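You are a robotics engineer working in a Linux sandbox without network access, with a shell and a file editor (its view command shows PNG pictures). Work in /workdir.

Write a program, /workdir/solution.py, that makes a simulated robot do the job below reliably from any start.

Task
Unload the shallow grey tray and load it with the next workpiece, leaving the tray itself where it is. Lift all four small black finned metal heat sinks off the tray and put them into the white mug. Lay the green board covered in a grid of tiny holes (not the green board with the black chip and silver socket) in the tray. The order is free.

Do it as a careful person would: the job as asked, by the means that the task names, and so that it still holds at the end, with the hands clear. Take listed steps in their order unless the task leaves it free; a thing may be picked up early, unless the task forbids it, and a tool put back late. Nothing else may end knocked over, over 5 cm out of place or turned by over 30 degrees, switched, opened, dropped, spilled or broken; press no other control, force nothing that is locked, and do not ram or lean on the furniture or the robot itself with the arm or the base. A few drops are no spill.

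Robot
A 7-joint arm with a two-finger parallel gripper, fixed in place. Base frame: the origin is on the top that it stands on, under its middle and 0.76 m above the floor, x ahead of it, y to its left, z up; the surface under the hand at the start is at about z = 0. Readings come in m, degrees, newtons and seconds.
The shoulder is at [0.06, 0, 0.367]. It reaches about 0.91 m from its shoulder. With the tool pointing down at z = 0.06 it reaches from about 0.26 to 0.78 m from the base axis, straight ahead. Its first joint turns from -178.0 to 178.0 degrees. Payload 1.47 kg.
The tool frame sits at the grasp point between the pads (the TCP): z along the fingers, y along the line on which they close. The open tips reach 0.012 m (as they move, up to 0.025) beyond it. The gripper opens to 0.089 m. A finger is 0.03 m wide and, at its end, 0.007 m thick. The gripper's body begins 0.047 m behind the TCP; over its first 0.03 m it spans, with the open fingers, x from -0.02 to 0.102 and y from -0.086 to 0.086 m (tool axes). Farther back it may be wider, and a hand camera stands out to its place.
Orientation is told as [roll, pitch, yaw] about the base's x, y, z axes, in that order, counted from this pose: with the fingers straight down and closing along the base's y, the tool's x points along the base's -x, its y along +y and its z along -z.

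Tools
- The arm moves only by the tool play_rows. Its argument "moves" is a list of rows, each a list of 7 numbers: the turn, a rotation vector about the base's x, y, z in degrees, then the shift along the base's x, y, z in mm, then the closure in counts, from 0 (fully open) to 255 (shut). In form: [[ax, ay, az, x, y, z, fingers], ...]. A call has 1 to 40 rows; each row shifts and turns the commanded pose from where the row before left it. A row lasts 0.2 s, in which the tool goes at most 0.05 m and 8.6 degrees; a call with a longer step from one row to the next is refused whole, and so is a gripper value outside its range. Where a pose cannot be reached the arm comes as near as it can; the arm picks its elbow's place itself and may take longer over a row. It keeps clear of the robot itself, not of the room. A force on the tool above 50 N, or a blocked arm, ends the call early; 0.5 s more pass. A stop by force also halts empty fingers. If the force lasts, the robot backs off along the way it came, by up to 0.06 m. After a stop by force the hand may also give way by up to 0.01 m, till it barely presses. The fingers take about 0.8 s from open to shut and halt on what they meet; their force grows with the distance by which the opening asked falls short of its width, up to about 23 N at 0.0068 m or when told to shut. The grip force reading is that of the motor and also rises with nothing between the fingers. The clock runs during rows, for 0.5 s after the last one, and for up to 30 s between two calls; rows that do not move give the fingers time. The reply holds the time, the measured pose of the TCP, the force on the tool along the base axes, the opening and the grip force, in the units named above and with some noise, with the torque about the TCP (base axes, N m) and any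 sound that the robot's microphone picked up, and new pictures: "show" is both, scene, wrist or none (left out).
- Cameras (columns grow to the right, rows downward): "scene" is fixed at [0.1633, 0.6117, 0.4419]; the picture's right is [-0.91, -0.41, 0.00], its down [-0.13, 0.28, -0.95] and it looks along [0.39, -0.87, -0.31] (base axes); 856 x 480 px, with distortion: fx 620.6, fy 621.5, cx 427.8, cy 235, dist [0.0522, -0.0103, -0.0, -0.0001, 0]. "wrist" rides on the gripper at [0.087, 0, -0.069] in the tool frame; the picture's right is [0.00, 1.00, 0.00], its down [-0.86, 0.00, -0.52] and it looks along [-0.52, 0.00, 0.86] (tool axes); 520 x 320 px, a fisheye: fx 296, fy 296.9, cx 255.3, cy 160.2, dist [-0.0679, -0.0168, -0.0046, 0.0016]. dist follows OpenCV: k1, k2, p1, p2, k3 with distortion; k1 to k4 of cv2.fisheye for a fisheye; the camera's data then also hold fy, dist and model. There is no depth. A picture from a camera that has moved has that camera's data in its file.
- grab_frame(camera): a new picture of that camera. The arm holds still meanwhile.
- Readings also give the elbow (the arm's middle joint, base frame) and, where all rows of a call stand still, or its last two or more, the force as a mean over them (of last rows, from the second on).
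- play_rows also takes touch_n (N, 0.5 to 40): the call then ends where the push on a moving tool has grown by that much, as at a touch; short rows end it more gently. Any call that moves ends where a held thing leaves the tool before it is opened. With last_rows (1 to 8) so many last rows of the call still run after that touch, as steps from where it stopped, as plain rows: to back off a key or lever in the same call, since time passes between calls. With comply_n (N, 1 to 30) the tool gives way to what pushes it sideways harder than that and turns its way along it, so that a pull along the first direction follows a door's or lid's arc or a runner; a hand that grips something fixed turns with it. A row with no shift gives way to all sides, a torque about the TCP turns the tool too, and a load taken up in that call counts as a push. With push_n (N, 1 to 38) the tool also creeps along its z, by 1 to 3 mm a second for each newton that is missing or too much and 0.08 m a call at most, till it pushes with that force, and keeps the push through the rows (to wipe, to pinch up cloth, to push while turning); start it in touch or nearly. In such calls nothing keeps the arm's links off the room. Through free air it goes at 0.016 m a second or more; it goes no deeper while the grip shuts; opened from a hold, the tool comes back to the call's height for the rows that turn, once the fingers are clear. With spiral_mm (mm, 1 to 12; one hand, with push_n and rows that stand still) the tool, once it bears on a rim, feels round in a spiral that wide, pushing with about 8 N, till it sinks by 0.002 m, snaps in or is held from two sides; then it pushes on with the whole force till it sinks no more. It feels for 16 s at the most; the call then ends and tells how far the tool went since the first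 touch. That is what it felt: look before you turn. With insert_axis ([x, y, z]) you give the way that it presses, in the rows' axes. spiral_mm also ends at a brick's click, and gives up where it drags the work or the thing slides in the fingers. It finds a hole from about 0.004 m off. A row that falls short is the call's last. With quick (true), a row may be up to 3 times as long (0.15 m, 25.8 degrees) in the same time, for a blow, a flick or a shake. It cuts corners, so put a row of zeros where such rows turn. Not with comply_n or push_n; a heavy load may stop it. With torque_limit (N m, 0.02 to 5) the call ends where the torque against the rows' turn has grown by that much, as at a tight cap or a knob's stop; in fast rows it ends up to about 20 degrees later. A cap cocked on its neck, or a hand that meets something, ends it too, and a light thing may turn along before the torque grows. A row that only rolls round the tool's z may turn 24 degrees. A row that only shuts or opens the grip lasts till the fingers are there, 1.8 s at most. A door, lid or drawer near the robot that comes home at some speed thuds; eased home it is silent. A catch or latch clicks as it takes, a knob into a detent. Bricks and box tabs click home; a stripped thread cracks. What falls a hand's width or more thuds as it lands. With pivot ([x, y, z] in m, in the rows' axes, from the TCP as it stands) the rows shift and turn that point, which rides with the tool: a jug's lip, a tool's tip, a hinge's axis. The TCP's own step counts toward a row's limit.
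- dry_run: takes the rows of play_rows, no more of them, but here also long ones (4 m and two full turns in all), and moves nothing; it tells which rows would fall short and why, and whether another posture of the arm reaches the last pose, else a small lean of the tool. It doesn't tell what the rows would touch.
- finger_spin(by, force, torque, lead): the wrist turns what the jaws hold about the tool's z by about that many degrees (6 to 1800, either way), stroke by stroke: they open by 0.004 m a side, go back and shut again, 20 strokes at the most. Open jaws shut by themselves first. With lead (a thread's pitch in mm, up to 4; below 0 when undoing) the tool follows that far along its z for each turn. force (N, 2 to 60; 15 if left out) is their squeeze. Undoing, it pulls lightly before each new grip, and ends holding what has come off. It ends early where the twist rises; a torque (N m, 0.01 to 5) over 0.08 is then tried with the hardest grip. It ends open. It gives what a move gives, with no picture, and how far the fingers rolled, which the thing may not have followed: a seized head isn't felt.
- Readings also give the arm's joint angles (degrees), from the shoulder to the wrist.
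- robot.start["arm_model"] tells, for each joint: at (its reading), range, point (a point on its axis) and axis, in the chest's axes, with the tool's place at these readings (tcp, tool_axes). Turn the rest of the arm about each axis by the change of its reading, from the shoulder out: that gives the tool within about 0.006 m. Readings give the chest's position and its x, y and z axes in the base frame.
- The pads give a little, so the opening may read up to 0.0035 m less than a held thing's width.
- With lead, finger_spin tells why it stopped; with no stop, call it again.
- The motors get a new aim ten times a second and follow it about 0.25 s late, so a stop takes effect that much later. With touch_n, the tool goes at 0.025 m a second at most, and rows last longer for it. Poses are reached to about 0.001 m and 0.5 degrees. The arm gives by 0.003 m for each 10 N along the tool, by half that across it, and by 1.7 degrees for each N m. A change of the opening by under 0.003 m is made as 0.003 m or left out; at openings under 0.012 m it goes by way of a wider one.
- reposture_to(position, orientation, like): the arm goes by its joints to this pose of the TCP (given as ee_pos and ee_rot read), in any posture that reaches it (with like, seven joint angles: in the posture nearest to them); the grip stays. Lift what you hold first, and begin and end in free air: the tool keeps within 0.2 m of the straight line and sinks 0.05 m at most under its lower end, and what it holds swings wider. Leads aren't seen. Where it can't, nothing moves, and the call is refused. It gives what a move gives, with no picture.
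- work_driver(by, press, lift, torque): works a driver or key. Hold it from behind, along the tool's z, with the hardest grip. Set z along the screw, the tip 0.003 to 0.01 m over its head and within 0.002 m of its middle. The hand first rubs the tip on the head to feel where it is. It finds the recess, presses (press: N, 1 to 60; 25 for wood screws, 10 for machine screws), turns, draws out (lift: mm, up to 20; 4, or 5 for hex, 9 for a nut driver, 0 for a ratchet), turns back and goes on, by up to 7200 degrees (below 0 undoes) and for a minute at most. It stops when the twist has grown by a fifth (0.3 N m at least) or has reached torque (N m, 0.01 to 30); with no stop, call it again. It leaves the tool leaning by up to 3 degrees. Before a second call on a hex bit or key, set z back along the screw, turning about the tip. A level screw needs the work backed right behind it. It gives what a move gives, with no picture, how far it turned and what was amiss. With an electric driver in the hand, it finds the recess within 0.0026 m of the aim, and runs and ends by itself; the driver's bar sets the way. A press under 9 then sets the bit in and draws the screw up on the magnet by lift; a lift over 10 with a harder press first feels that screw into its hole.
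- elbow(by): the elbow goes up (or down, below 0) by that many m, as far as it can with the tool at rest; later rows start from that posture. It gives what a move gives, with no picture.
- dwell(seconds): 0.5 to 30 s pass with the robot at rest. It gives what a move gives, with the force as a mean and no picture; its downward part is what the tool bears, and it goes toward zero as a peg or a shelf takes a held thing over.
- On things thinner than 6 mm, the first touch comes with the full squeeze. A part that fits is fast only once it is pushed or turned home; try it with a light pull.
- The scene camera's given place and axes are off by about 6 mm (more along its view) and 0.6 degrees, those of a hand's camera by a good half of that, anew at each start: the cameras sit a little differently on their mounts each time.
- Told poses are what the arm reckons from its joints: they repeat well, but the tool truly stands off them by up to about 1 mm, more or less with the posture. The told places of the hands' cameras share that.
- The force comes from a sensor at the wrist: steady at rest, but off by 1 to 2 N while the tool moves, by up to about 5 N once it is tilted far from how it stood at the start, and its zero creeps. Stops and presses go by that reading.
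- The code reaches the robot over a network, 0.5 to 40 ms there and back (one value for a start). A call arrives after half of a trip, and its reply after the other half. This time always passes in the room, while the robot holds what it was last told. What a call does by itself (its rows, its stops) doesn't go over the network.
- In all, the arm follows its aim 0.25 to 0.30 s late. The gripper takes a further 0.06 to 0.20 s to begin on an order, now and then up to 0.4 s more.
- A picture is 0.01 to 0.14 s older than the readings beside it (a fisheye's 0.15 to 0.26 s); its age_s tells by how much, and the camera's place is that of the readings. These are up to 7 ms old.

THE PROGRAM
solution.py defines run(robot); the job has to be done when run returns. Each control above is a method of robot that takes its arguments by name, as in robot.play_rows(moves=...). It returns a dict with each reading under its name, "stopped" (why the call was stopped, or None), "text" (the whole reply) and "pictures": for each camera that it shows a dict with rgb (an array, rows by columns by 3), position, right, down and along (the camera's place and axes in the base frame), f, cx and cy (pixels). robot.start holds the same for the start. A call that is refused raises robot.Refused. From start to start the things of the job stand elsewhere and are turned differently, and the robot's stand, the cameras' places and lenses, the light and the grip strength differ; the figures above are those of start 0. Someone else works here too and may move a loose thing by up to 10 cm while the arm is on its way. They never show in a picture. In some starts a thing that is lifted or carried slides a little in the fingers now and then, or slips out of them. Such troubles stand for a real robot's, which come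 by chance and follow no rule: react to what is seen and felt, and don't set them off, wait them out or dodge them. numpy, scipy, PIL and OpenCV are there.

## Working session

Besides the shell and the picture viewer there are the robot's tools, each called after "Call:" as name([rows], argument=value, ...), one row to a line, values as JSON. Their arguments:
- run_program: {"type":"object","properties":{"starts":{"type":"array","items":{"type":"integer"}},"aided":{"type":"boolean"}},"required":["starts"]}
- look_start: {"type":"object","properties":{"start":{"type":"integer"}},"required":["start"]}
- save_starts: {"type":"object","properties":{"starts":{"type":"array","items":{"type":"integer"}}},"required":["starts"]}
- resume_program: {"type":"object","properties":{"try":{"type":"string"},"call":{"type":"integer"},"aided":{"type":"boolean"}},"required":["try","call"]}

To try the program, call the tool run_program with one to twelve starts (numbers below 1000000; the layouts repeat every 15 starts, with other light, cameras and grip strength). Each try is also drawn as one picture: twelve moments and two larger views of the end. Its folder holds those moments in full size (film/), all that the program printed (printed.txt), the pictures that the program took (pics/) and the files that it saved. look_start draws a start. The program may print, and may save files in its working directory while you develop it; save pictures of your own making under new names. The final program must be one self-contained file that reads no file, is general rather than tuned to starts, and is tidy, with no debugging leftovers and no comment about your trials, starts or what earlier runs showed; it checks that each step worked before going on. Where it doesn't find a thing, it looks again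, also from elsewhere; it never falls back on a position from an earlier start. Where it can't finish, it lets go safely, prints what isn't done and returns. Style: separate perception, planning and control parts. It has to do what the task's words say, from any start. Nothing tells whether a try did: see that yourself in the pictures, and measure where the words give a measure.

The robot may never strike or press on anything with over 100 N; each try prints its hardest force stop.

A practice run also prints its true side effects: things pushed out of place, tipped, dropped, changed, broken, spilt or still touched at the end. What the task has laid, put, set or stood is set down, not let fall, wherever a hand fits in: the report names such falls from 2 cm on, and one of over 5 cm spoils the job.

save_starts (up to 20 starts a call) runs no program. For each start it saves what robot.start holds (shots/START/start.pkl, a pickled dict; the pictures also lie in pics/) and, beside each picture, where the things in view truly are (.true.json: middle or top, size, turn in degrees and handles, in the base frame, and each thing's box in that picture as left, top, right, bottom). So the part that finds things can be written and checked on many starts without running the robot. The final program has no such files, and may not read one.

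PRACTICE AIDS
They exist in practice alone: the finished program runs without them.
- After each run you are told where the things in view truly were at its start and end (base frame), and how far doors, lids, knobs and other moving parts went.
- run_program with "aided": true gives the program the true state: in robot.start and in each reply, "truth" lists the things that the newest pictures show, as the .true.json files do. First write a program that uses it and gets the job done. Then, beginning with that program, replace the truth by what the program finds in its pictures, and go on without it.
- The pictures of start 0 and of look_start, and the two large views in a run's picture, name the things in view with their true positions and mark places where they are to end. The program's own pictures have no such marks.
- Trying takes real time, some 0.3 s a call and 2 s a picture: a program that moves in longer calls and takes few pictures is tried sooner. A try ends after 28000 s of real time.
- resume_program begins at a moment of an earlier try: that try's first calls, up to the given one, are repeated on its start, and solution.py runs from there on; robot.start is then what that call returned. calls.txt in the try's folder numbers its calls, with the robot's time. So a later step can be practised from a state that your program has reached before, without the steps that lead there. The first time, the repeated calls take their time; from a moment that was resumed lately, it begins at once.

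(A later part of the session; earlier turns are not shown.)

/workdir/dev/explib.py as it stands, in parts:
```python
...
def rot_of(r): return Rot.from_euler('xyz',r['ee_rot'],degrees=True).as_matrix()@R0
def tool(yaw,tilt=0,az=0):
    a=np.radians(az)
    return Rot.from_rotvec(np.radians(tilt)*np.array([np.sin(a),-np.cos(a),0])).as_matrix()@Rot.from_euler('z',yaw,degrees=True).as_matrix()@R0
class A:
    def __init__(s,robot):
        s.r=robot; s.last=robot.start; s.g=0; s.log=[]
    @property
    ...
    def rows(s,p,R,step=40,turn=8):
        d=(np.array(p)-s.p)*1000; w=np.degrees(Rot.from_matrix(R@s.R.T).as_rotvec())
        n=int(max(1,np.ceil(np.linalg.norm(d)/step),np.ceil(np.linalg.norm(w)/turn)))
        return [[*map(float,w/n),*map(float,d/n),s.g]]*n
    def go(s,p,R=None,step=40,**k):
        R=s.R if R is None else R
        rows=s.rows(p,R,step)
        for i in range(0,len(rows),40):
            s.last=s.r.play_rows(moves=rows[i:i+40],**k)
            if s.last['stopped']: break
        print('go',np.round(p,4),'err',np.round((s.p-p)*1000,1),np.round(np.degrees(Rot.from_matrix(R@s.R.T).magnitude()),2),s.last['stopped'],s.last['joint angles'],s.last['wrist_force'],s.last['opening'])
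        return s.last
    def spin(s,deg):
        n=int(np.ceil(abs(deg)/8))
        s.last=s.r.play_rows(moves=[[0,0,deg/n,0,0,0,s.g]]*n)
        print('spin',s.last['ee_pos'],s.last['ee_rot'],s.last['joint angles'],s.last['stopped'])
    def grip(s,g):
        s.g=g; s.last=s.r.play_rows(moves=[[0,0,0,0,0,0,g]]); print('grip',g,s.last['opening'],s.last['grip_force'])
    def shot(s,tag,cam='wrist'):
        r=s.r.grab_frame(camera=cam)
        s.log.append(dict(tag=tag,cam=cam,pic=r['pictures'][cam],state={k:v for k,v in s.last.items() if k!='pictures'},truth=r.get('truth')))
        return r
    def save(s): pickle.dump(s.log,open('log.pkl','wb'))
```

```bash
cd /workdir; ls runs/003_start2 runs/003_start2/*/; cut -c1-420 runs/003_start2/printed.txt; cat > dev/sheet.py <<'E'
import pickle,sys,numpy as np,cv2
L=pickle.load(open(sys.argv[1],'rb'))
idx=[int(x) for x in sys.argv[2].split(',')]; cols=int(sys.argv[3]); sc=float(sys.argv[4])
ims=[]
for i in idx:
    im=cv2.resize(L[i]['pic']['rgb'],(int(520*sc),int(320*sc)),interpolation=cv2.INTER_CUBIC).copy()
    cv2.putText(im,f"{i} {L[i]['tag']}",(5,18),0,.6,(255,255,0),2); ims.append(im)
while len(ims)%cols: ims.append(ims[0]*0)
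cv2.imwrite('/tmp/c.png',np.vstack([np.hstack(ims[i:i+cols]) for i in range(0,len(ims),cols)])[...,::-1])
E
python3 dev/sheet.py runs/003_start2/log.pkl 0,1,2,3,5,7,9,11,12 3 1.2
```

```text
runs/003_start2:
calls.txt
film
film.png
log.pkl
pics
printed.txt
solution.py

runs/003_start2/film/:
00_0s.png
01_5s.png
02_10s.png
03_14s.png
04_16s.png
05_18s.png
06_21s.png
07_27s.png
08_34s.png
09_37s.png
10_42s.png
11_43s.png

runs/003_start2/pics/:
000_scene.json
000_scene.png
000_wrist.json
000_wrist.png
005_wrist.json
005_wrist.png
008_wrist.json
008_wrist.png
010_wrist.json
010_wrist.png
013_wrist.json
013_wrist.png
014_scene.json
014_scene.png
017_wrist.json
017_wrist.png
018_scene.json
018_scene.png
021_wrist.json
021_wrist.png
022_scene.json
022_scene.png
026_wrist.json
026_wrist.png
027_scene.json
027_scene.png
032_wrist.json
032_wrist.png
034_wrist.json
034_wrist.png
039_wrist.json
039_wrist.png
041_wrist.json
041_wrist.png
042_scene.json
042_scene.png
051_wrist.json
051_wrist.png
053_wrist.json
053_wrist.png
055_wrist.json
055_wrist.png
058_wrist.json
058_wrist.png
060_wrist.json
060_wrist.png
dict_keys(['stopped', 'text', 'clock', 'ee_pos', 'ee_rot', 'wrist_force', 'torque', 'opening', 'grip_force', 'joint angles', 'elbow', 'chest position', 'chest axes', 'truth', 'pictures', 'arm_model'])
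go [0.55 0.   0.25] err [-0.4  0.2 -0.1] 0.24 None [28.0, 10.0, -29.1, 119.6, 6.3, 51.7, 175.5] [0.3, -0.4, -0.3] 0.0888
clock: 1.4
ee_pos: [0.5496, 0.0002, 0.2499]
ee_rot: [0.1, -0.2, -0.1]
wrist_force: [0.3, -0.4, -0.3]
torque: [0.06, 0.05, 0.0]
opening: 0.0888
grip_force: 0.0
joint angles: [28.0, 10.0, -29.1, 119.6, 6.3, 51.7, 175.5]
elbow: [0.1571, 0.0229, 0.648]
joints allow a turn about the tool's z of: [0.0, -350.0]
chest position: [-0.0001, -0.0, 0.367]
chest axes: [[1.0, 0.0, 0.0], [0.0, 1.0, 0.0], [0.0, 0.0, 1.0]]
spin [0.5501, 0.0007, 0.2498] [0.1, 0.0, 135.0] [15.8, 9.3, -16.2, 119.4, 3.2, 51.7, 42.7] None
spin [0.55, -0.0, 0.2502] [0.2, 0.0, -89.8] [4.7, 8.8, -4.8, 119.6, 1.0, 51.4, -90.9] None
dict_keys(['stopped', 'text', 'taken', 'truth', 'pictures'])
taken
go [ 0.53 -0.03  0.15] err [ 0.8 -0.4  0.1] 0.36 None [4.5, 17.1, -8.2, 127.8, 4.1, 35.5, -96.4] [0.3, 0.1, 0.4] 0.0888
go [ 0.53 -0.01  0.08] err [-0.1  1.2 -0.4] 0.37 None [5.1, 27.1, -5.6, 127.9, 5.8, 25.4, -95.0] [0.0, -0.1, -0.3] 0.0888
grip 30 0.0789 0.0
grip 60 0.068 0.0
grip 90 0.0581 0.1
grip 120 0.0469 0.1
grip 150 0.037 0.0
grip 180 0.0261 0.1
grip 210 0.0158 0.1
grip 240 0.0059 0.0
grip 255 0.0 22.8
grip 0 0.0888 0.0
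go [ 0.53 -0.01  0.17] err [-1.  -0.7 -0.3] 0.32 None [5.4, 14.0, -6.8, 128.2, 2.9, 37.9, -93.2] [-0.2, -0.2, -0.7] 0.0888
go [ 0.63 -0.22  0.17] err [1.4 0.8 0.3] 0.5 None [-12.5, 37.5, -10.6, 91.5, 8.5, 51.4, -116.5] [0.1, 0.0, -0.1] 0.0888
go [ 0.63 -0.26  0.15] err [-0.5 -0.1 -0.3] 0.25 None [-16.3, 42.3, -10.5, 86.8, 8.8, 51.7, -119.4] [0.0, 0.0, -0.2] 0.0888
go [ 0.63 -0.05  0.17] err [ 0.4 -0.8  0.5] 0.37 None [2.9, 30.6, -9.0, 102.5, 6.0, 47.4, -98.7] [-0.1, -0.1, -0.1] 0.0888
go [ 0.7  -0.02  0.17] err [-0.6 -0.3  0.3] 0.32 None [15.8, 45.3, -24.4, 81.5, 20.5, 57.3, -13.3] [0.1, -0.1, -0.1] 0.0888
go [ 0.8  -0.02  0.17] err [0.6 0.9 0.4] 0.46 None [9.4, 47.8, -11.0, 88.9, 34.0, 10.5, -27.5] [-0.5, -0.2, -0.6] 0.0888
go [ 0.84 -0.02  0.1 ] err [ 0.5 -0.2  1.4] 0.54 None [7.8, 63.9, -10.8, 71.9, 32.6, 10.8, -24.2] [-0.2, -0.2, 0.0] 0.0888
0.87 0.025 30 {'stopped': None, 'text': 'every row is in reach', 'every row is in reach': '', 'truth': [{'name': 'heat sink', 'centre': [0.53, 0.043, 0.012], 'size': [0.023, 0.025, 0.016], 'yaw': -180.0, 'tilt': 0, 'foot_top_z': [0.004, 0.02]}, {'name': 'mug', 'centre': [0.646, -0.269, 0.048], 'size': [0.116, 0.078, 0.095], 'yaw': -30.0, 'tilt': 0, 'foot_top_z': [0.0, 0.095], 'handles': [[0.692, -0.296, 0.056]]}, {'n
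0.875 0.025 30 {'stopped': None, 'text': 'every row is in reach', 'every row is in reach': '', 'truth': [{'name': 'heat sink', 'centre': [0.53, 0.043, 0.012], 'size': [0.023, 0.025, 0.016], 'yaw': -180.0, 'tilt': 0, 'foot_top_z': [0.004, 0.02]}, {'name': 'mug', 'centre': [0.646, -0.269, 0.048], 'size': [0.116, 0.078, 0.095], 'yaw': -30.0, 'tilt': 0, 'foot_top_z': [0.0, 0.095], 'handles': [[0.692, -0.296, 0.056]]}, {'
0.88 0.025 30 {'stopped': None, 'text': 'would fall short: row 5 (row 5: the arm is stretched; short by 0.005 m and 0.0 degrees; no clear posture reaches the last pose from here)', 'would fall short': 'row 5 (row 5: the arm is stretched; short by 0.005 m and 0.0 degrees; no clear posture reaches the last pose from here)', 'truth': [{'name': 'heat sink', 'centre': [0.53, 0.043, 0.012], 'size': [0.023, 0.025, 0.016], '
0.88 0.025 35 {'stopped': None, 'text': 'every row is in reach', 'every row is in reach': '', 'truth': [{'name': 'heat sink', 'centre': [0.53, 0.043, 0.012], 'size': [0.023, 0.025, 0.016], 'yaw': -180.0, 'tilt': 0, 'foot_top_z': [0.004, 0.02]}, {'name': 'mug', 'centre': [0.646, -0.269, 0.048], 'size': [0.116, 0.078, 0.095], 'yaw': -30.0, 'tilt': 0, 'foot_top_z': [0.0, 0.095], 'handles': [[0.692, -0.296, 0.056]]}, {'n
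0.885 0.025 35 {'stopped': None, 'text': 'every row is in reach', 'every row is in reach': '', 'truth': [{'name': 'heat sink', 'centre': [0.53, 0.043, 0.012], 'size': [0.023, 0.025, 0.016], 'yaw': -180.0, 'tilt': 0, 'foot_top_z': [0.004, 0.02]}, {'name': 'mug', 'centre': [0.646, -0.269, 0.048], 'size': [0.116, 0.078, 0.095], 'yaw': -30.0, 'tilt': 0, 'foot_top_z': [0.0, 0.095], 'handles': [[0.692, -0.296, 0.056]]}, {'
0.89 0.025 40 {'stopped': None, 'text': 'every row is in reach', 'every row is in reach': '', 'truth': [{'name': 'heat sink', 'centre': [0.53, 0.043, 0.012], 'size': [0.023, 0.025, 0.016], 'yaw': -180.0, 'tilt': 0, 'foot_top_z': [0.004, 0.02]}, {'name': 'mug', 'centre': [0.646, -0.269, 0.048], 'size': [0.116, 0.078, 0.095], 'yaw': -30.0, 'tilt': 0, 'foot_top_z': [0.0, 0.095], 'handles': [[0.692, -0.296, 0.056]]}, {'n
0.895 0.025 45 {'stopped': None, 'text': 'every row is in reach', 'every row is in reach': '', 'truth': [{'name': 'heat sink', 'centre': [0.53, 0.043, 0.012], 'size': [0.023, 0.025, 0.016], 'yaw': -180.0, 'tilt': 0, 'foot_top_z': [0.004, 0.02]}, {'name': 'mug', 'centre': [0.646, -0.269, 0.048], 'size': [0.116, 0.078, 0.095], 'yaw': -30.0, 'tilt': 0, 'foot_top_z': [0.0, 0.095], 'handles': [[0.692, -0.296, 0.056]]}, {'
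go [ 0.86 -0.02  0.07] err [1.1 0.2 2.5] 0.47 None [6.7, 72.9, -11.5, 59.9, 31.2, 13.8, -21.3] [0.1, -0.4, 1.0] 0.0888
go [0.83 0.04 0.08] err [-2.6 -1.1 -4.4] 0.56 None [14.1, 65.6, -12.5, 73.9, 32.3, 8.1, -18.5] [-0.4, -0.6, -0.6] 0.0888
go [ 0.83 -0.08  0.1 ] err [-0.1  1.5 -1.2] 0.29 None [0.1, 62.5, -6.2, 73.6, 34.6, 11.0, -33.0] [-0.4, 0.0, -0.6] 0.0888
go [ 0.8  -0.02  0.1 ] err [ 0.1 -1.3  0.6] 0.23 None [-7.3, 58.6, 14.6, 89.3, 36.4, -15.6, -44.1] [-0.5, -0.7, -0.8] 0.0888
go [ 0.76 -0.02  0.15] err [-0.8  0.6  0.8] 0.34 None [16.5, 45.9, -20.2, 92.9, 35.5, 20.8, -25.4] [-0.3, -0.2, -0.4] 0.0888
```

View /tmp/c.png

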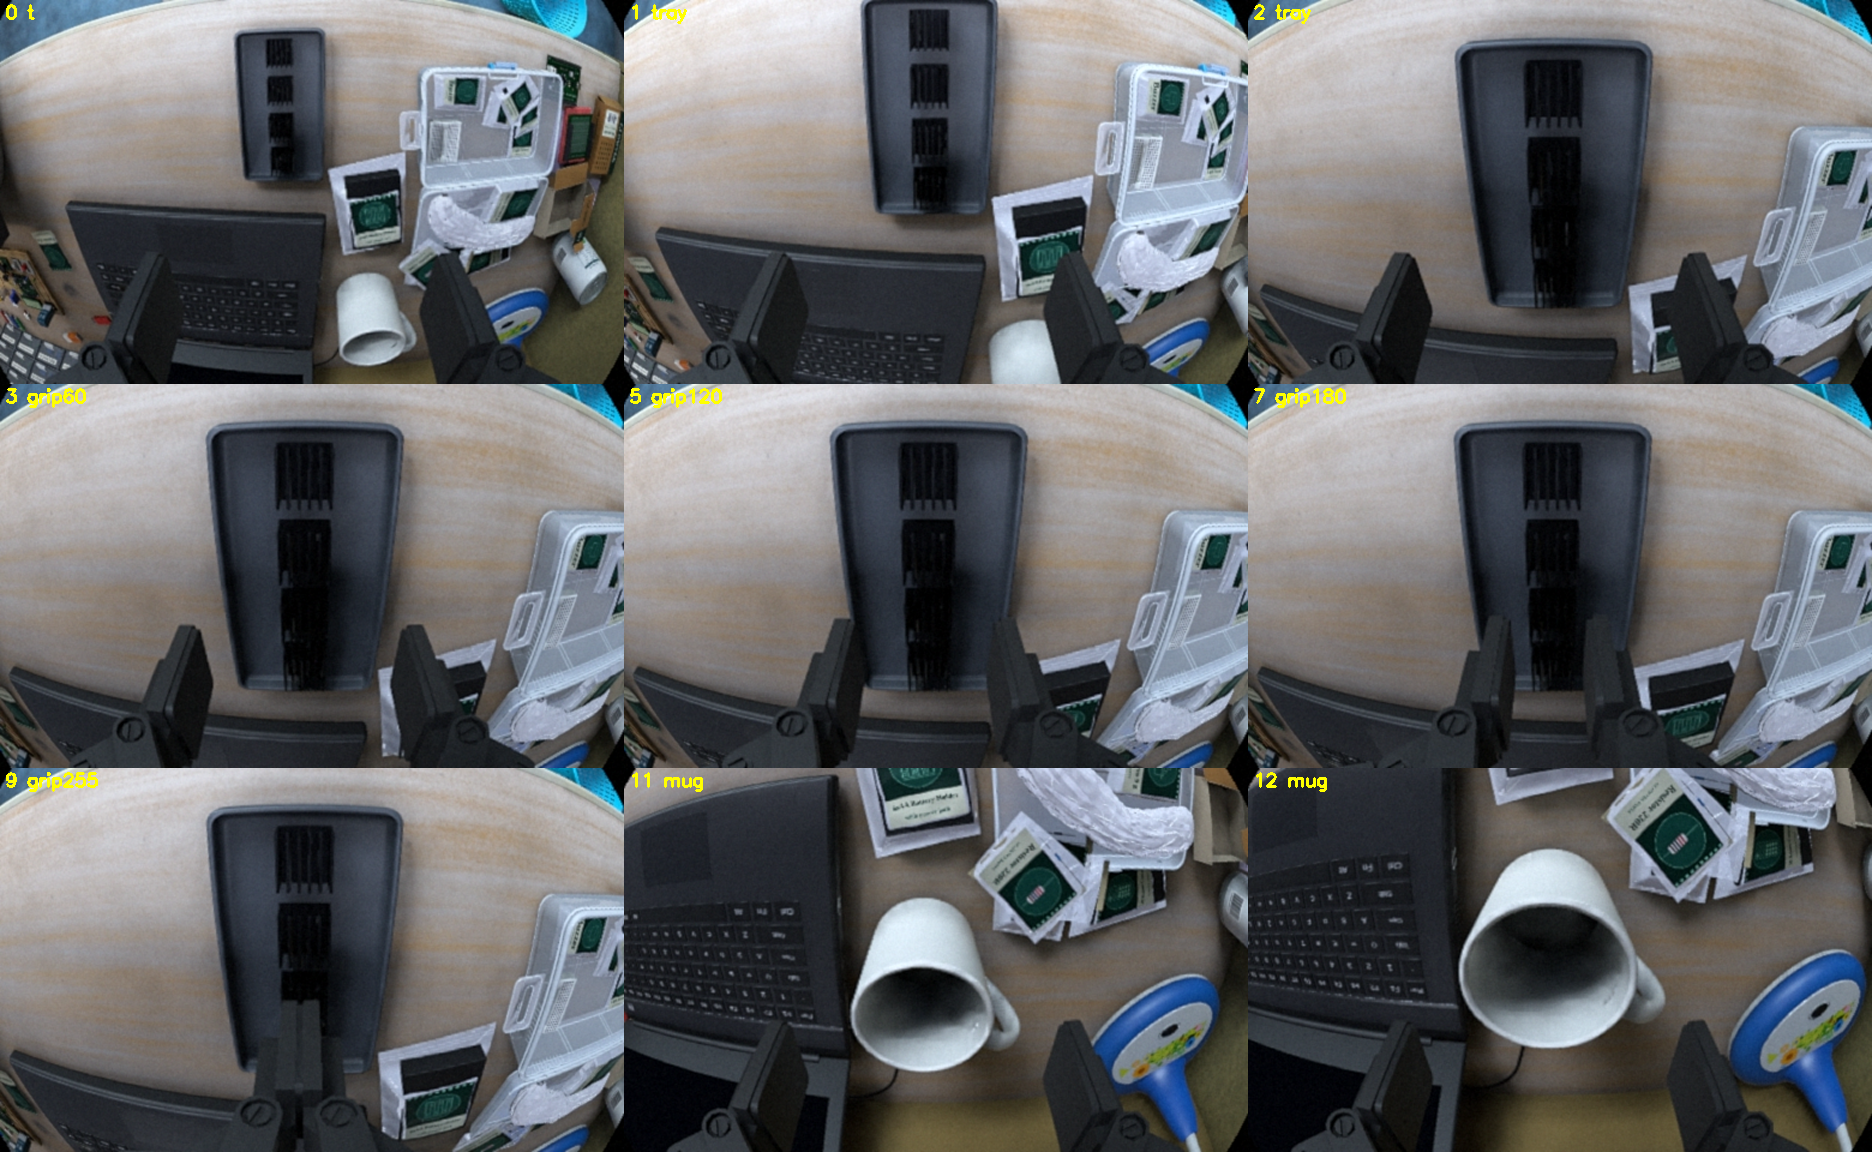

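```bash
cd /workdir; python3 dev/sheet.py runs/003_start2/log.pkl 13,14,16,17,18,19 2 1.7; python3 - <<'E'
import pickle
L=pickle.load(open('runs/003_start2/log.pkl','rb'))
T={}
for l in L:
    for t in l['truth'] or []:
        T[t['name']]=t
for k,t in T.items(): print(k,t.get('centre'),t.get('size'),t.get('yaw'),t.get('foot_top_z'))
E
```

```text
heat sink [0.53, -0.063, 0.012] [0.023, 0.025, 0.016] -180.0 [0.004, 0.02]
mug [0.646, -0.269, 0.048] [0.116, 0.078, 0.095] -30.0 [0.0, 0.095]
perforated prototyping board [0.897, -0.02, 0.013] [0.054, 0.064, 0.013] -171.0 [0.007, 0.02]
grey battery tray None [0.136, 0.068] -90.0 None
battery holder bag [0.626, -0.125, 0.008] [0.085, 0.119, 0.017] 13.0 [0.0, 0.017]
white mini breadboard [0.693, -0.042, 0.006] [0.035, 0.046, 0.008] -177.0 [0.002, 0.011]
blue case latch [0.735, 0.051, 0.036] None None None
buzzer bag [0.706, 0.011, 0.006] [0.039, 0.06, 0.008] -87.0 [0.002, 0.01]
clear parts case [0.733, -0.014, 0.019] [0.187, 0.117, 0.038] -173.0 [0.0, 0.038]
jumper wire bag [0.756, -0.098, 0.023] [0.117, 0.04, 0.007] -173.0 [0.016, 0.031]
tilt sensor bag [0.759, -0.004, 0.004] [0.041, 0.038, 0.003] 86.0 [0.002, 0.005]
usb lead bag [0.762, -0.127, 0.027] [0.159, 0.097, 0.033] -173.0 [-0.001, 0.054]
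220 ohm resistor bag [0.706, -0.2, 0.02] [0.069, 0.08, 0.003] -131.0 [0.016, 0.024]
push button bag [0.782, 0.018, 0.006] [0.052, 0.058, 0.004] -51.0 [0.001, 0.011]
parts case lid [0.756, -0.13, 0.015] None None None
1 kilohm resistor bag [0.722, -0.202, 0.017] [0.065, 0.078, 0.003] -90.0 [0.015, 0.018]
led bag [0.714, -0.229, 0.008] [0.062, 0.057, 0.016] -180.0 [0.0, 0.016]
remote control bag [0.793, -0.216, 0.004] [0.059, 0.103, 0.008] 100.0 [0.0, 0.008]
micro servo bag [0.787, -0.103, 0.032] [0.063, 0.067, 0.013] -91.0 [0.018, 0.045]
charger lead [0.528, -0.428, 0.003] None None None
temperature sensor bag [0.801, -0.008, 0.006] [0.053, 0.032, 0.003] 32.0 [0.002, 0.009]
light sensor bag [0.8, -0.035, 0.004] [0.04, 0.043, 0.003] 6.0 [0.002, 0.005]
green controller board [0.854, 0.045, 0.006] [0.067, 0.053, 0.013] -180.0 [0.0, 0.013]
lilac locker card [0.88, -0.034, 0.0] [0.086, 0.054, 0.001] 91.0 [0.0, 0.001]
pink foam pad [0.897, -0.021, 0.004] [0.056, 0.076, 0.006] -173.0 [0.001, 0.007]
torn brown carton [0.895, -0.112, 0.033] [0.084, 0.116, 0.066] -168.0 [0.0, 0.066]
brown board box [0.966, -0.013, 0.013] [0.066, 0.1, 0.025] -180.0 [0.0, 0.025]
```

View /tmp/c.png

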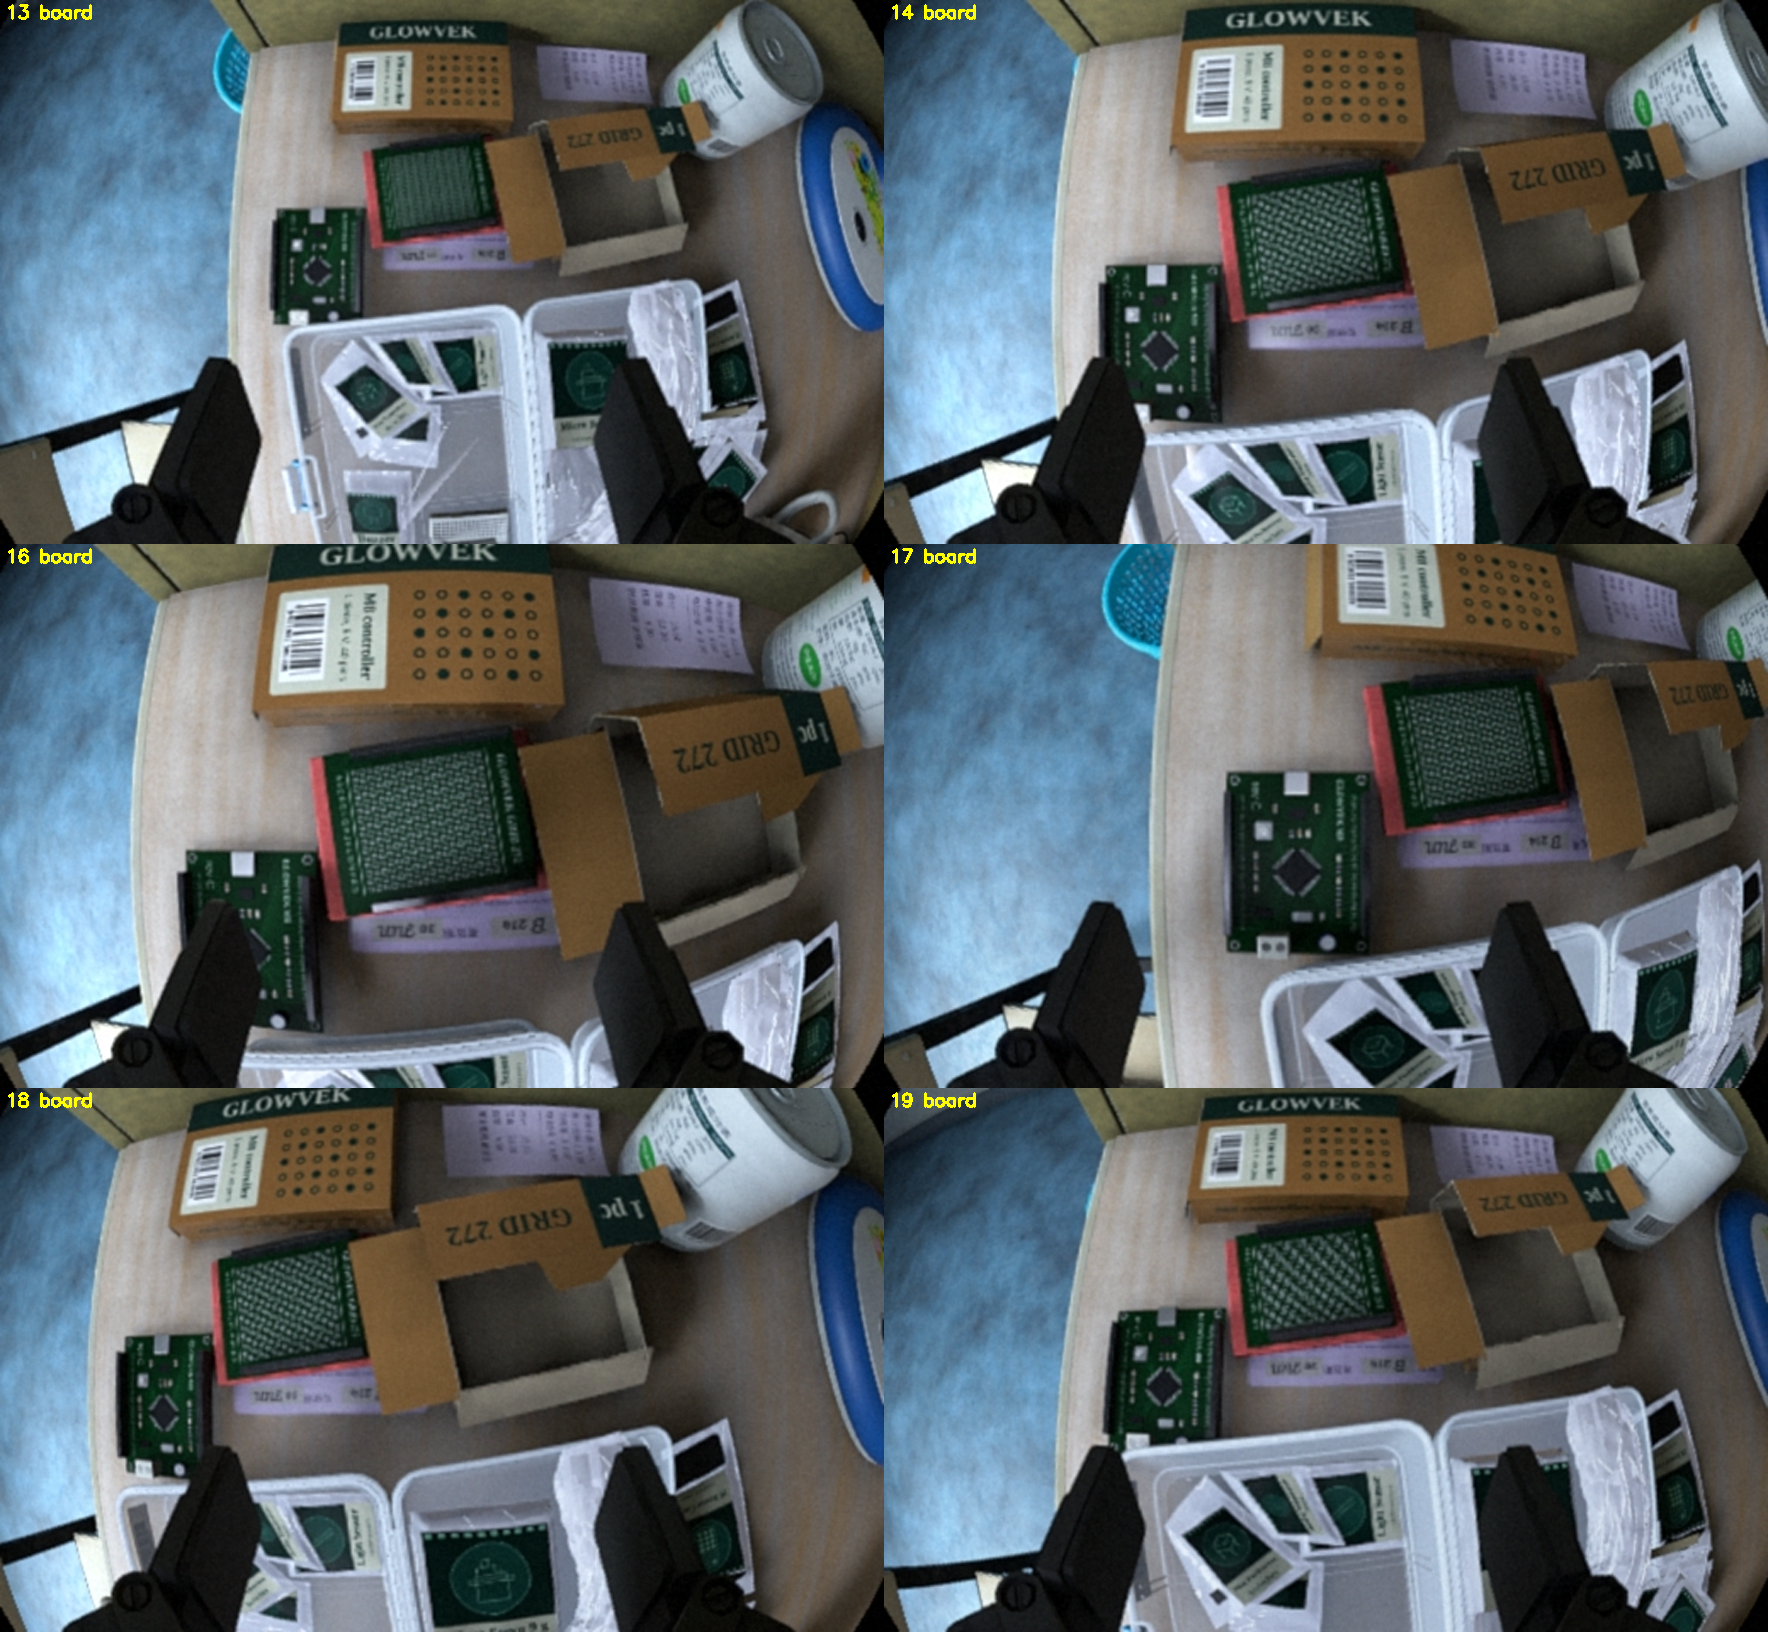

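```bash
cd /workdir; python3 - <<'E'
s=open('dev/explib.py').read()
s=s.replace("s.r=robot; s.last=robot.start; s.g=0; s.log=[]","s.r=robot; s.last=robot.start; s.g=0; s.log=[]; s.cp=s.p; s.cR=s.R")
s=s.replace("d=(np.array(p)-s.p)*1000; w=np.degrees(Rot.from_matrix(R@s.R.T).as_rotvec())","d=(np.array(p)-s.cp)*1000; w=np.degrees(Rot.from_matrix(R@s.cR.T).as_rotvec())")
s=s.replace("R=s.R if R is None else R","R=s.cR if R is None else R")
s=s.replace("        print('go'","        s.cp,s.cR=(s.p,s.R) if s.last['stopped'] else (np.array(p,float),R)\n        print('go'")
s=s.replace("        print('spin'","        s.cR=Rot.from_euler('z',deg,degrees=True).as_matrix()@s.cR\n        print('spin'")
open('dev/explib.py','w').write(s)
E
cat dev/explib.py > solution.py; cat >> solution.py <<'E'
def run(robot):
    a=A(robot)
    c=robot.start['pictures']['scene']
    a.go([0.55,0.0,0.25]); a.spin(70)
    a.go([0.45,0.25,0.28])
    z=c['down']; x=c['along']; y=np.cross(z,x)
    R=np.array([x,y,z]).T; R=Rot.from_matrix(R).as_matrix()
    p=c['position']+0.28*c['along']+0.04*z
    a.go(p,R)
    for g in (0,120,160,189,215,245):
        a.grip(g); a.shot('g%d'%g,'scene')
    a.grip(189)
    R2=R@Rot.from_euler('z',-90,degrees=True).as_matrix()
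    a.go(p,R2); a.shot('side','scene')
    a.save()
E
cat > dev/cam.py <<'E'
import numpy as np, cv2
def project(pic,P):
    P=np.asarray(P,float); d=P-pic['position']
    x=d@pic['right'];y=d@pic['down'];z=d@pic['along']; k=pic['dist']
    if pic['model']=='fisheye':
        r=np.hypot(x,y)+1e-12; t=np.arctan2(r,z); t2=t*t
        s=t*(1+t2*(k[0]+t2*(k[1]+t2*(k[2]+t2*k[3]))))/r
        return np.stack([pic['f']*x*s+pic['cx'],pic['fy']*y*s+pic['cy']],-1)
    x=x/z;y=y/z;r2=x*x+y*y; s=1+r2*(k[0]+r2*(k[1]+r2*k[4]))
    return np.stack([pic['f']*(x*s+2*k[2]*x*y+k[3]*(r2+2*x*x))+pic['cx'],pic['fy']*(y*s+k[2]*(r2+2*y*y)+2*k[3]*x*y)+pic['cy']],-1)
def plane(pic,o,u,v,ur,vr,res):
    U,V=np.meshgrid(np.arange(ur[0],ur[1],res),np.arange(vr[0],vr[1],res))
    P=np.asarray(o)+U[...,None]*np.asarray(u)+V[...,None]*np.asarray(v)
    m=project(pic,P).astype(np.float32)
    return cv2.remap(pic['rgb'],m[...,0],m[...,1],cv2.INTER_CUBIC)
def grid(im,ur,vr,res,step=0.01):
    im=im.copy(); o=im.copy()
    for u in np.arange(np.ceil(ur[0]/step),ur[1]/step)*step:
        x=int(round((u-ur[0])/res)); cv2.line(o,(x,0),(x,im.shape[0]),(255,255,0),1); cv2.putText(im,'%d'%round(u*1000),(x+1,10),0,.35,(255,255,0),1)
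    for v in np.arange(np.ceil(vr[0]/step),vr[1]/step)*step:
        y=int(round((v-vr[0])/res)); cv2.line(o,(0,y),(im.shape[1],y),(255,255,0),1); cv2.putText(im,'%d'%round(v*1000),(0,y-1),0,.35,(255,255,0),1)
    return cv2.addWeighted(im,.75,o,.25,0)
E
python3 - <<'E'
import sys; sys.path.insert(0,'dev')
from cam import *; import pickle
L=pickle.load(open('runs/003_start2/log.pkl','rb'))
a=np.radians(9); ex=np.array([np.cos(a),np.sin(a),0]); ey=np.array([-np.sin(a),np.cos(a),0])
rows=[]
for z in (0.0115,0.028):
  r=[]
  for i in (16,17,18):
    ur=(-.055,.065);vr=(-.05,.06)
    im=plane(L[i]['pic'],[.897,-.02,z],-ey,-ex,ur,vr,.0002)
    im=(255*(im/255.)**.6).astype(np.uint8)
    r.append(grid(im,ur,vr,.0002))
  rows.append(np.hstack(r))
cv2.imwrite('/tmp/c.png',np.vstack(rows)[...,::-1])
E
```

```text
(no output)
```

View /tmp/c.png

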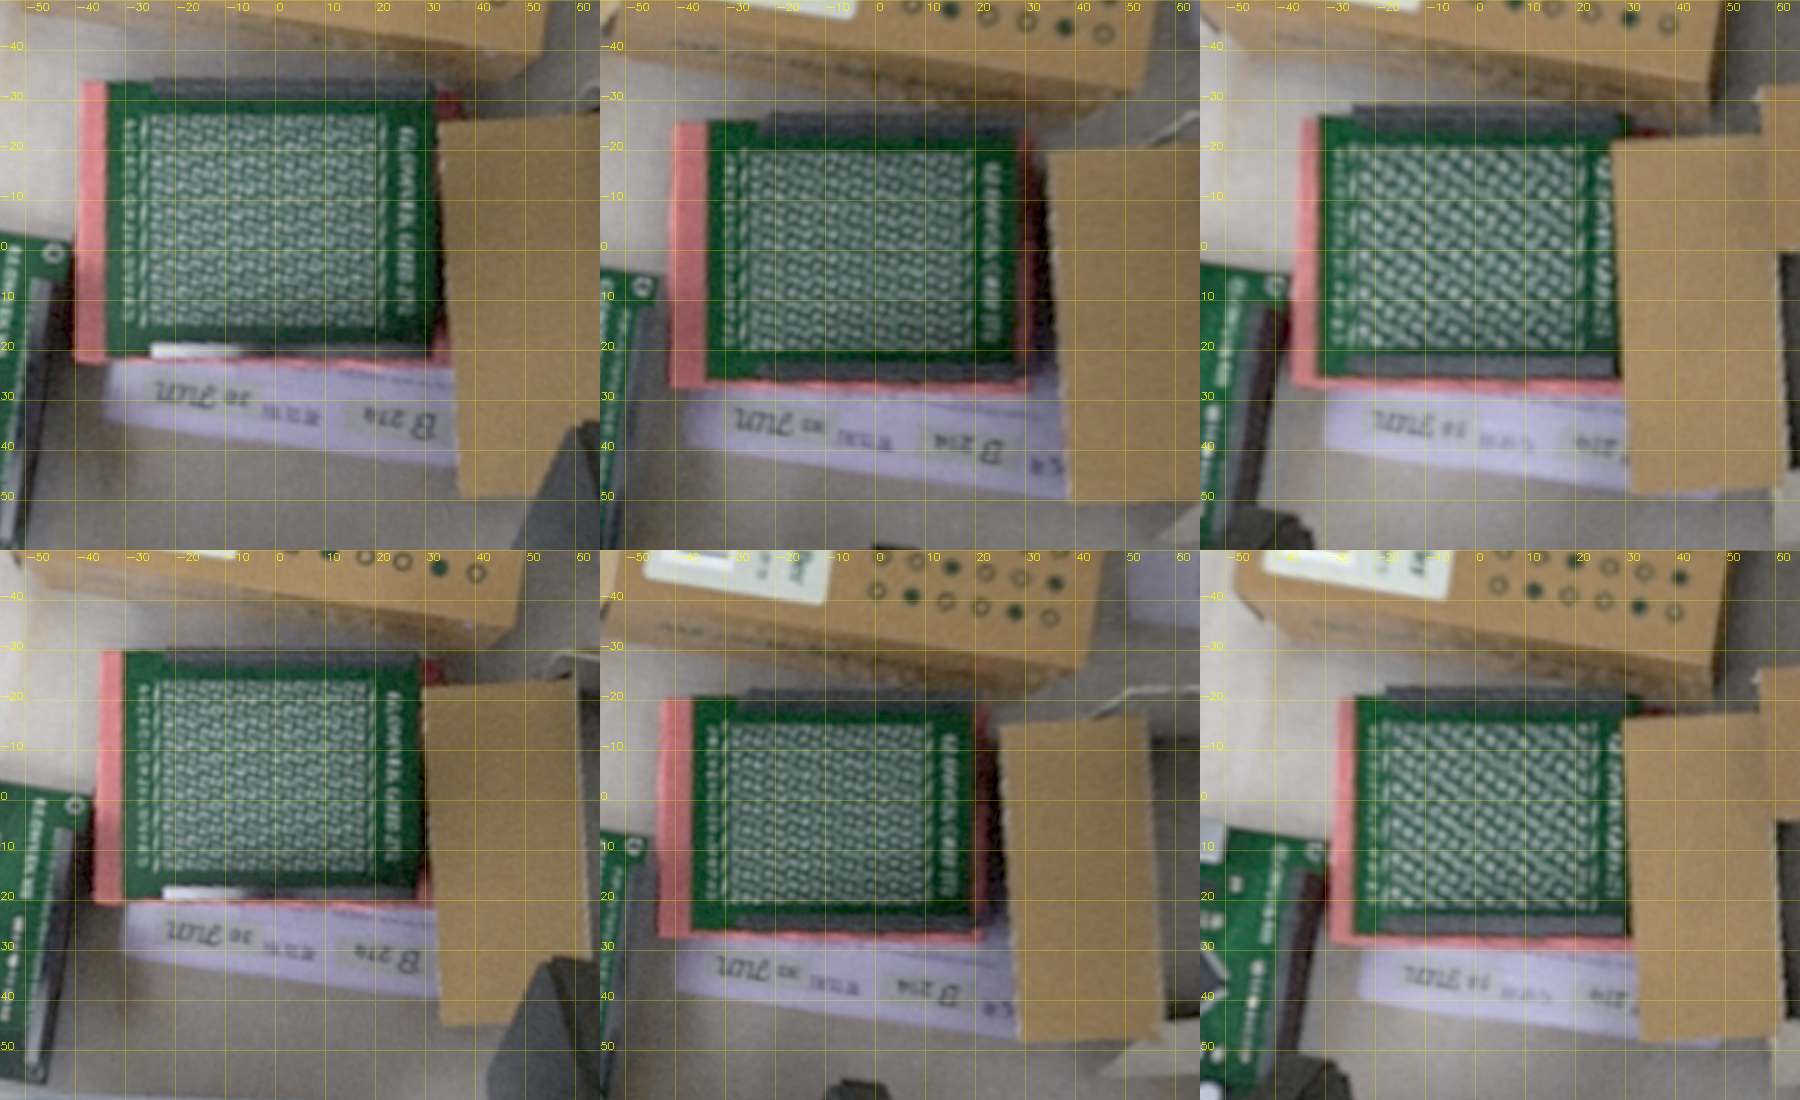

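Call:
run_program(starts=[2])

```text
start 2: the program ran to its end; ended at 18 s after 19 calls; force stops 0; side effects: none; picture: runs/004_start2/film.png
truly, at the start (base frame, m): heat sink middle [0.53, 0.043, 0.012], turned -180.0 degrees; mug middle [0.646, -0.269, 0.048], turned -30.0 degrees; heat sink middle [0.53, 0.008, 0.012], turned -180.0 degrees; heat sink middle [0.53, -0.028, 0.012], turned -180.0 degrees; heat sink middle [0.53, -0.063, 0.012], turned -180.0 degrees; perforated prototyping board middle [0.897, -0.02, 0.013], turned -171.0 degrees; grey battery tray top [0.53, -0.01, 0.003], turned -90.0 degrees; blue case latch middle [0.735, 0.051, 0.036], turned to 24.0 degrees (shut 0.0, open 168.0); white mini breadboard middle [0.693, -0.042, 0.006], turned -177.0 degrees; jumper wire bag middle [0.756, -0.098, 0.023], turned -173.0 degrees; clear parts case middle [0.733, -0.014, 0.019], turned -173.0 degrees; micro servo bag middle [0.787, -0.103, 0.032], turned -91.0 degrees; buzzer bag middle [0.706, 0.011, 0.006], turned -87.0 degrees; usb lead bag middle [0.762, -0.127, 0.027], turned -173.0 degrees; battery holder bag middle [0.626, -0.125, 0.008], turned 13.0 degrees; parts case lid middle [0.756, -0.13, 0.015], turned to 191.4 degrees (shut 0.0, open 194.0)
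truly, at the end (base frame, m): heat sink middle [0.53, 0.043, 0.012], turned -180.0 degrees; heat sink middle [0.53, 0.008, 0.012], turned -180.0 degrees; heat sink middle [0.53, -0.028, 0.012], turned -180.0 degrees; heat sink middle [0.53, -0.063, 0.012], turned -180.0 degrees; perforated prototyping board middle [0.897, -0.02, 0.013], turned -171.0 degrees; grey battery tray top [0.53, -0.01, 0.003], turned -90.0 degrees
truly, parts that move: blue case latch turns from 0 (shut) to 168 (open) degrees: 24 at the start, 24 to 24 on the way, 24 at the end; parts case lid turns from 0 (shut) to 194 (open) degrees: 191.4 at the start, 191.4 to 191.4 on the way, 191.4 at the end
go [0.55 0.   0.25] err [-0.6  0.1  0.2] 0.24 None [27.8, 9.9, -28.9, 119.6, 6.2, 51.7, 175.6] [0.3, 0.0, -0.3] 0.0888
spin [0.5502, 0.0006, 0.2497] [0.0, 0.0, 70.1] [21.1, 9.6, -21.9, 119.4, 4.6, 51.7, 106.6] None
go [0.45 0.25 0.28] err [ 0.3 -0.1  0.4] 0.17 None [38.2, 1.8, -5.6, 122.9, 0.1, 55.3, 142.7] [-0.1, 0.0, -0.2] 0.0888
go [0.3886 0.3921 0.2965] err [-0.5  0.3  0.8] 0.14 None [42.2, 5.3, 2.6, 118.1, 18.5, 51.5, 102.2] [0.4, -0.2, 0.2] 0.0888
grip 0 0.0888 0.1
grip 120 0.0472 0.1
grip 160 0.0333 0.1
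grip 189 0.0231 0.0
grip 215 0.0139 0.0
grip 245 0.0043 0.1
grip 189 0.0231 0.1
go [0.3886 0.3921 0.2965] err [ 0.2 -0.2  0.5] 0.25 None [37.3, 5.5, 7.6, 118.0, 17.9, 51.6, 12.3] [0.3, 0.2, 0.0] 0.0231
```

```bash
cd /workdir; python3 - <<'E'
import sys; sys.path.insert(0,'dev')
from cam import *; from explib import *; import pickle
L=pickle.load(open('runs/004_start2/log.pkl','rb'))
r=[]
for i in (3,4,6):
    s=L[i]['state']; R=rot_of(s); p=np.array(s['ee_pos'])
    ur=(-.075,.075) if i<6 else (-.04,.11);vr=(-.10,.04)
    u=R[:,1] if i<6 else R[:,0]
    im=plane(L[i]['pic'],p,u,R[:,2],ur,vr,.00025)
    im=(255*(im/255.)**.6).astype(np.uint8)
    r.append(grid(im,ur,vr,.00025))
cv2.imwrite('/tmp/c.png',np.hstack(r)[...,::-1])
E
```

```text
(no output)
```

View /tmp/c.png

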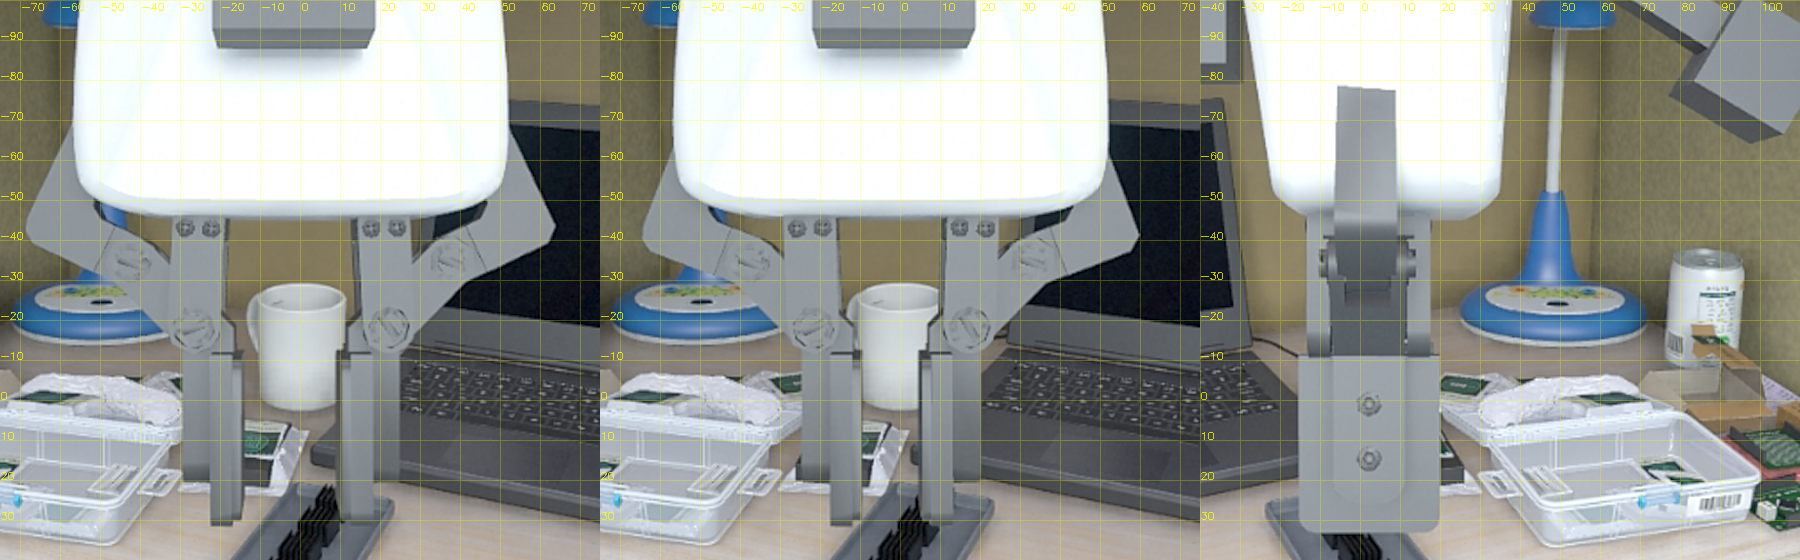

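```bash
cd /workdir; cat dev/explib.py > solution.py; cat >> solution.py <<'E'
def cnt(w): return int(round(255*(1-w/0.0895)))
def things(a,name):
    r=a.r.grab_frame(camera='scene')
    return [t for t in r['truth'] if t['name']==name]
def run(robot):
    a=A(robot)
    T=robot.start['truth']
    a.go([0.55,0.0,0.25]); a.spin(135); a.spin(135)
    hs=[t for t in T if t['name']=='heat sink']
    mug=np.array([0.630,-0.260])
    for k,h in enumerate(hs):
        c=h['centre']; a.g=cnt(0.038)
        a.go([c[0],c[1],0.15],tool(270)); a.go([c[0],c[1],0.055])
        if k==0:
            a.g=cnt(0.05); a.go([c[0],c[1],0.05]); a.go([c[0],c[1],0.01],step=4,touch_n=3); a.r.dwell(seconds=.5); a.go([c[0],c[1],0.05]); a.grip(cnt(0.038))
        a.go([c[0],c[1],0.036],step=5,touch_n=4)
        a.grip(255)
        a.go([c[0],c[1],0.16],step=25); a.shot('held')
        a.go([mug[0],mug[1],0.16],step=30); a.r.dwell(seconds=.5); a.shot('overmug')
        a.go([mug[0],mug[1],0.09],step=15)
        a.go([mug[0],mug[1],0.05],step=2,touch_n=2); print(a.last['text'][:400]); 
        r=a.r.dwell(seconds=.5); print(r['ee_pos'],r['wrist_force'])
        a.shot('in','scene')
        a.go(a.p+[0,0,0.004],step=2)
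        a.grip(cnt(0.028)); print(a.last['text'][:400]); 
        a.go([mug[0],mug[1],0.16],step=20); a.r.dwell(seconds=.5);a.shot('after')
        print([t for t in a.log[-1]['truth'] if t['name'] in('heat sink','mug')])
    a.go([0.63,-0.05,0.17])
    a.g=cnt(0.014)
    b=[t for t in T if 'perfor' in t['name']][0]
    yaw=b['yaw']+180; e=np.array([np.cos(np.radians(yaw)),np.sin(np.radians(yaw)),0])
    R=tool(270+yaw,27,yaw)
    top=np.array([b['centre'][0],b['centre'][1],0.02])-0.0255*e
    tcp=top+(0.007-0.025)*R[:,2]
    a.go([0.78,-0.02,0.12],R)
    a.go(tcp-0.05*R[:,2]); a.r.dwell(seconds=.5);a.shot('pre')
    a.go(tcp-0.015*R[:,2],step=10); a.r.dwell(seconds=.5);a.shot('pre')
    a.go(tcp,step=2,touch_n=3); a.r.dwell(seconds=.5);a.shot('pre');a.shot('pre','scene')
    a.grip(255); print(a.last['text'][:400]);a.r.dwell(seconds=.5);a.shot('held');a.shot('held','scene')
    print([t for t in a.log[-1]['truth'] if 'perfor' in t['name']])
    a.go(tcp-0.03*R[:,2],step=5);a.r.dwell(seconds=.5);a.shot('held')
    a.go(tcp-0.1*R[:,2],step=15)
    print([t for t in a.last['truth'] if 'perfor' in t['name']])
    a.go([0.53-0.0255,-0.01,0.12],tool(270),step=25);a.r.dwell(seconds=.5);a.shot('held');a.shot('held','scene')
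    print([t for t in a.last['truth'] if 'perfor' in t['name']])
    a.go([0.53-0.0235,-0.01,0.05],step=20)
    a.go([0.53-0.0235,-0.01,0.02],step=2,touch_n=2);a.r.dwell(seconds=.5);a.shot('down')
    a.grip(cnt(0.012))
    a.go([0.53-0.0235,-0.01,0.15],step=20);a.r.dwell(seconds=.5);a.shot('done')
    print([t for t in a.last['truth'] if 'perfor' in t['name']])
    a.save()
E
```

```text
(no output)
```

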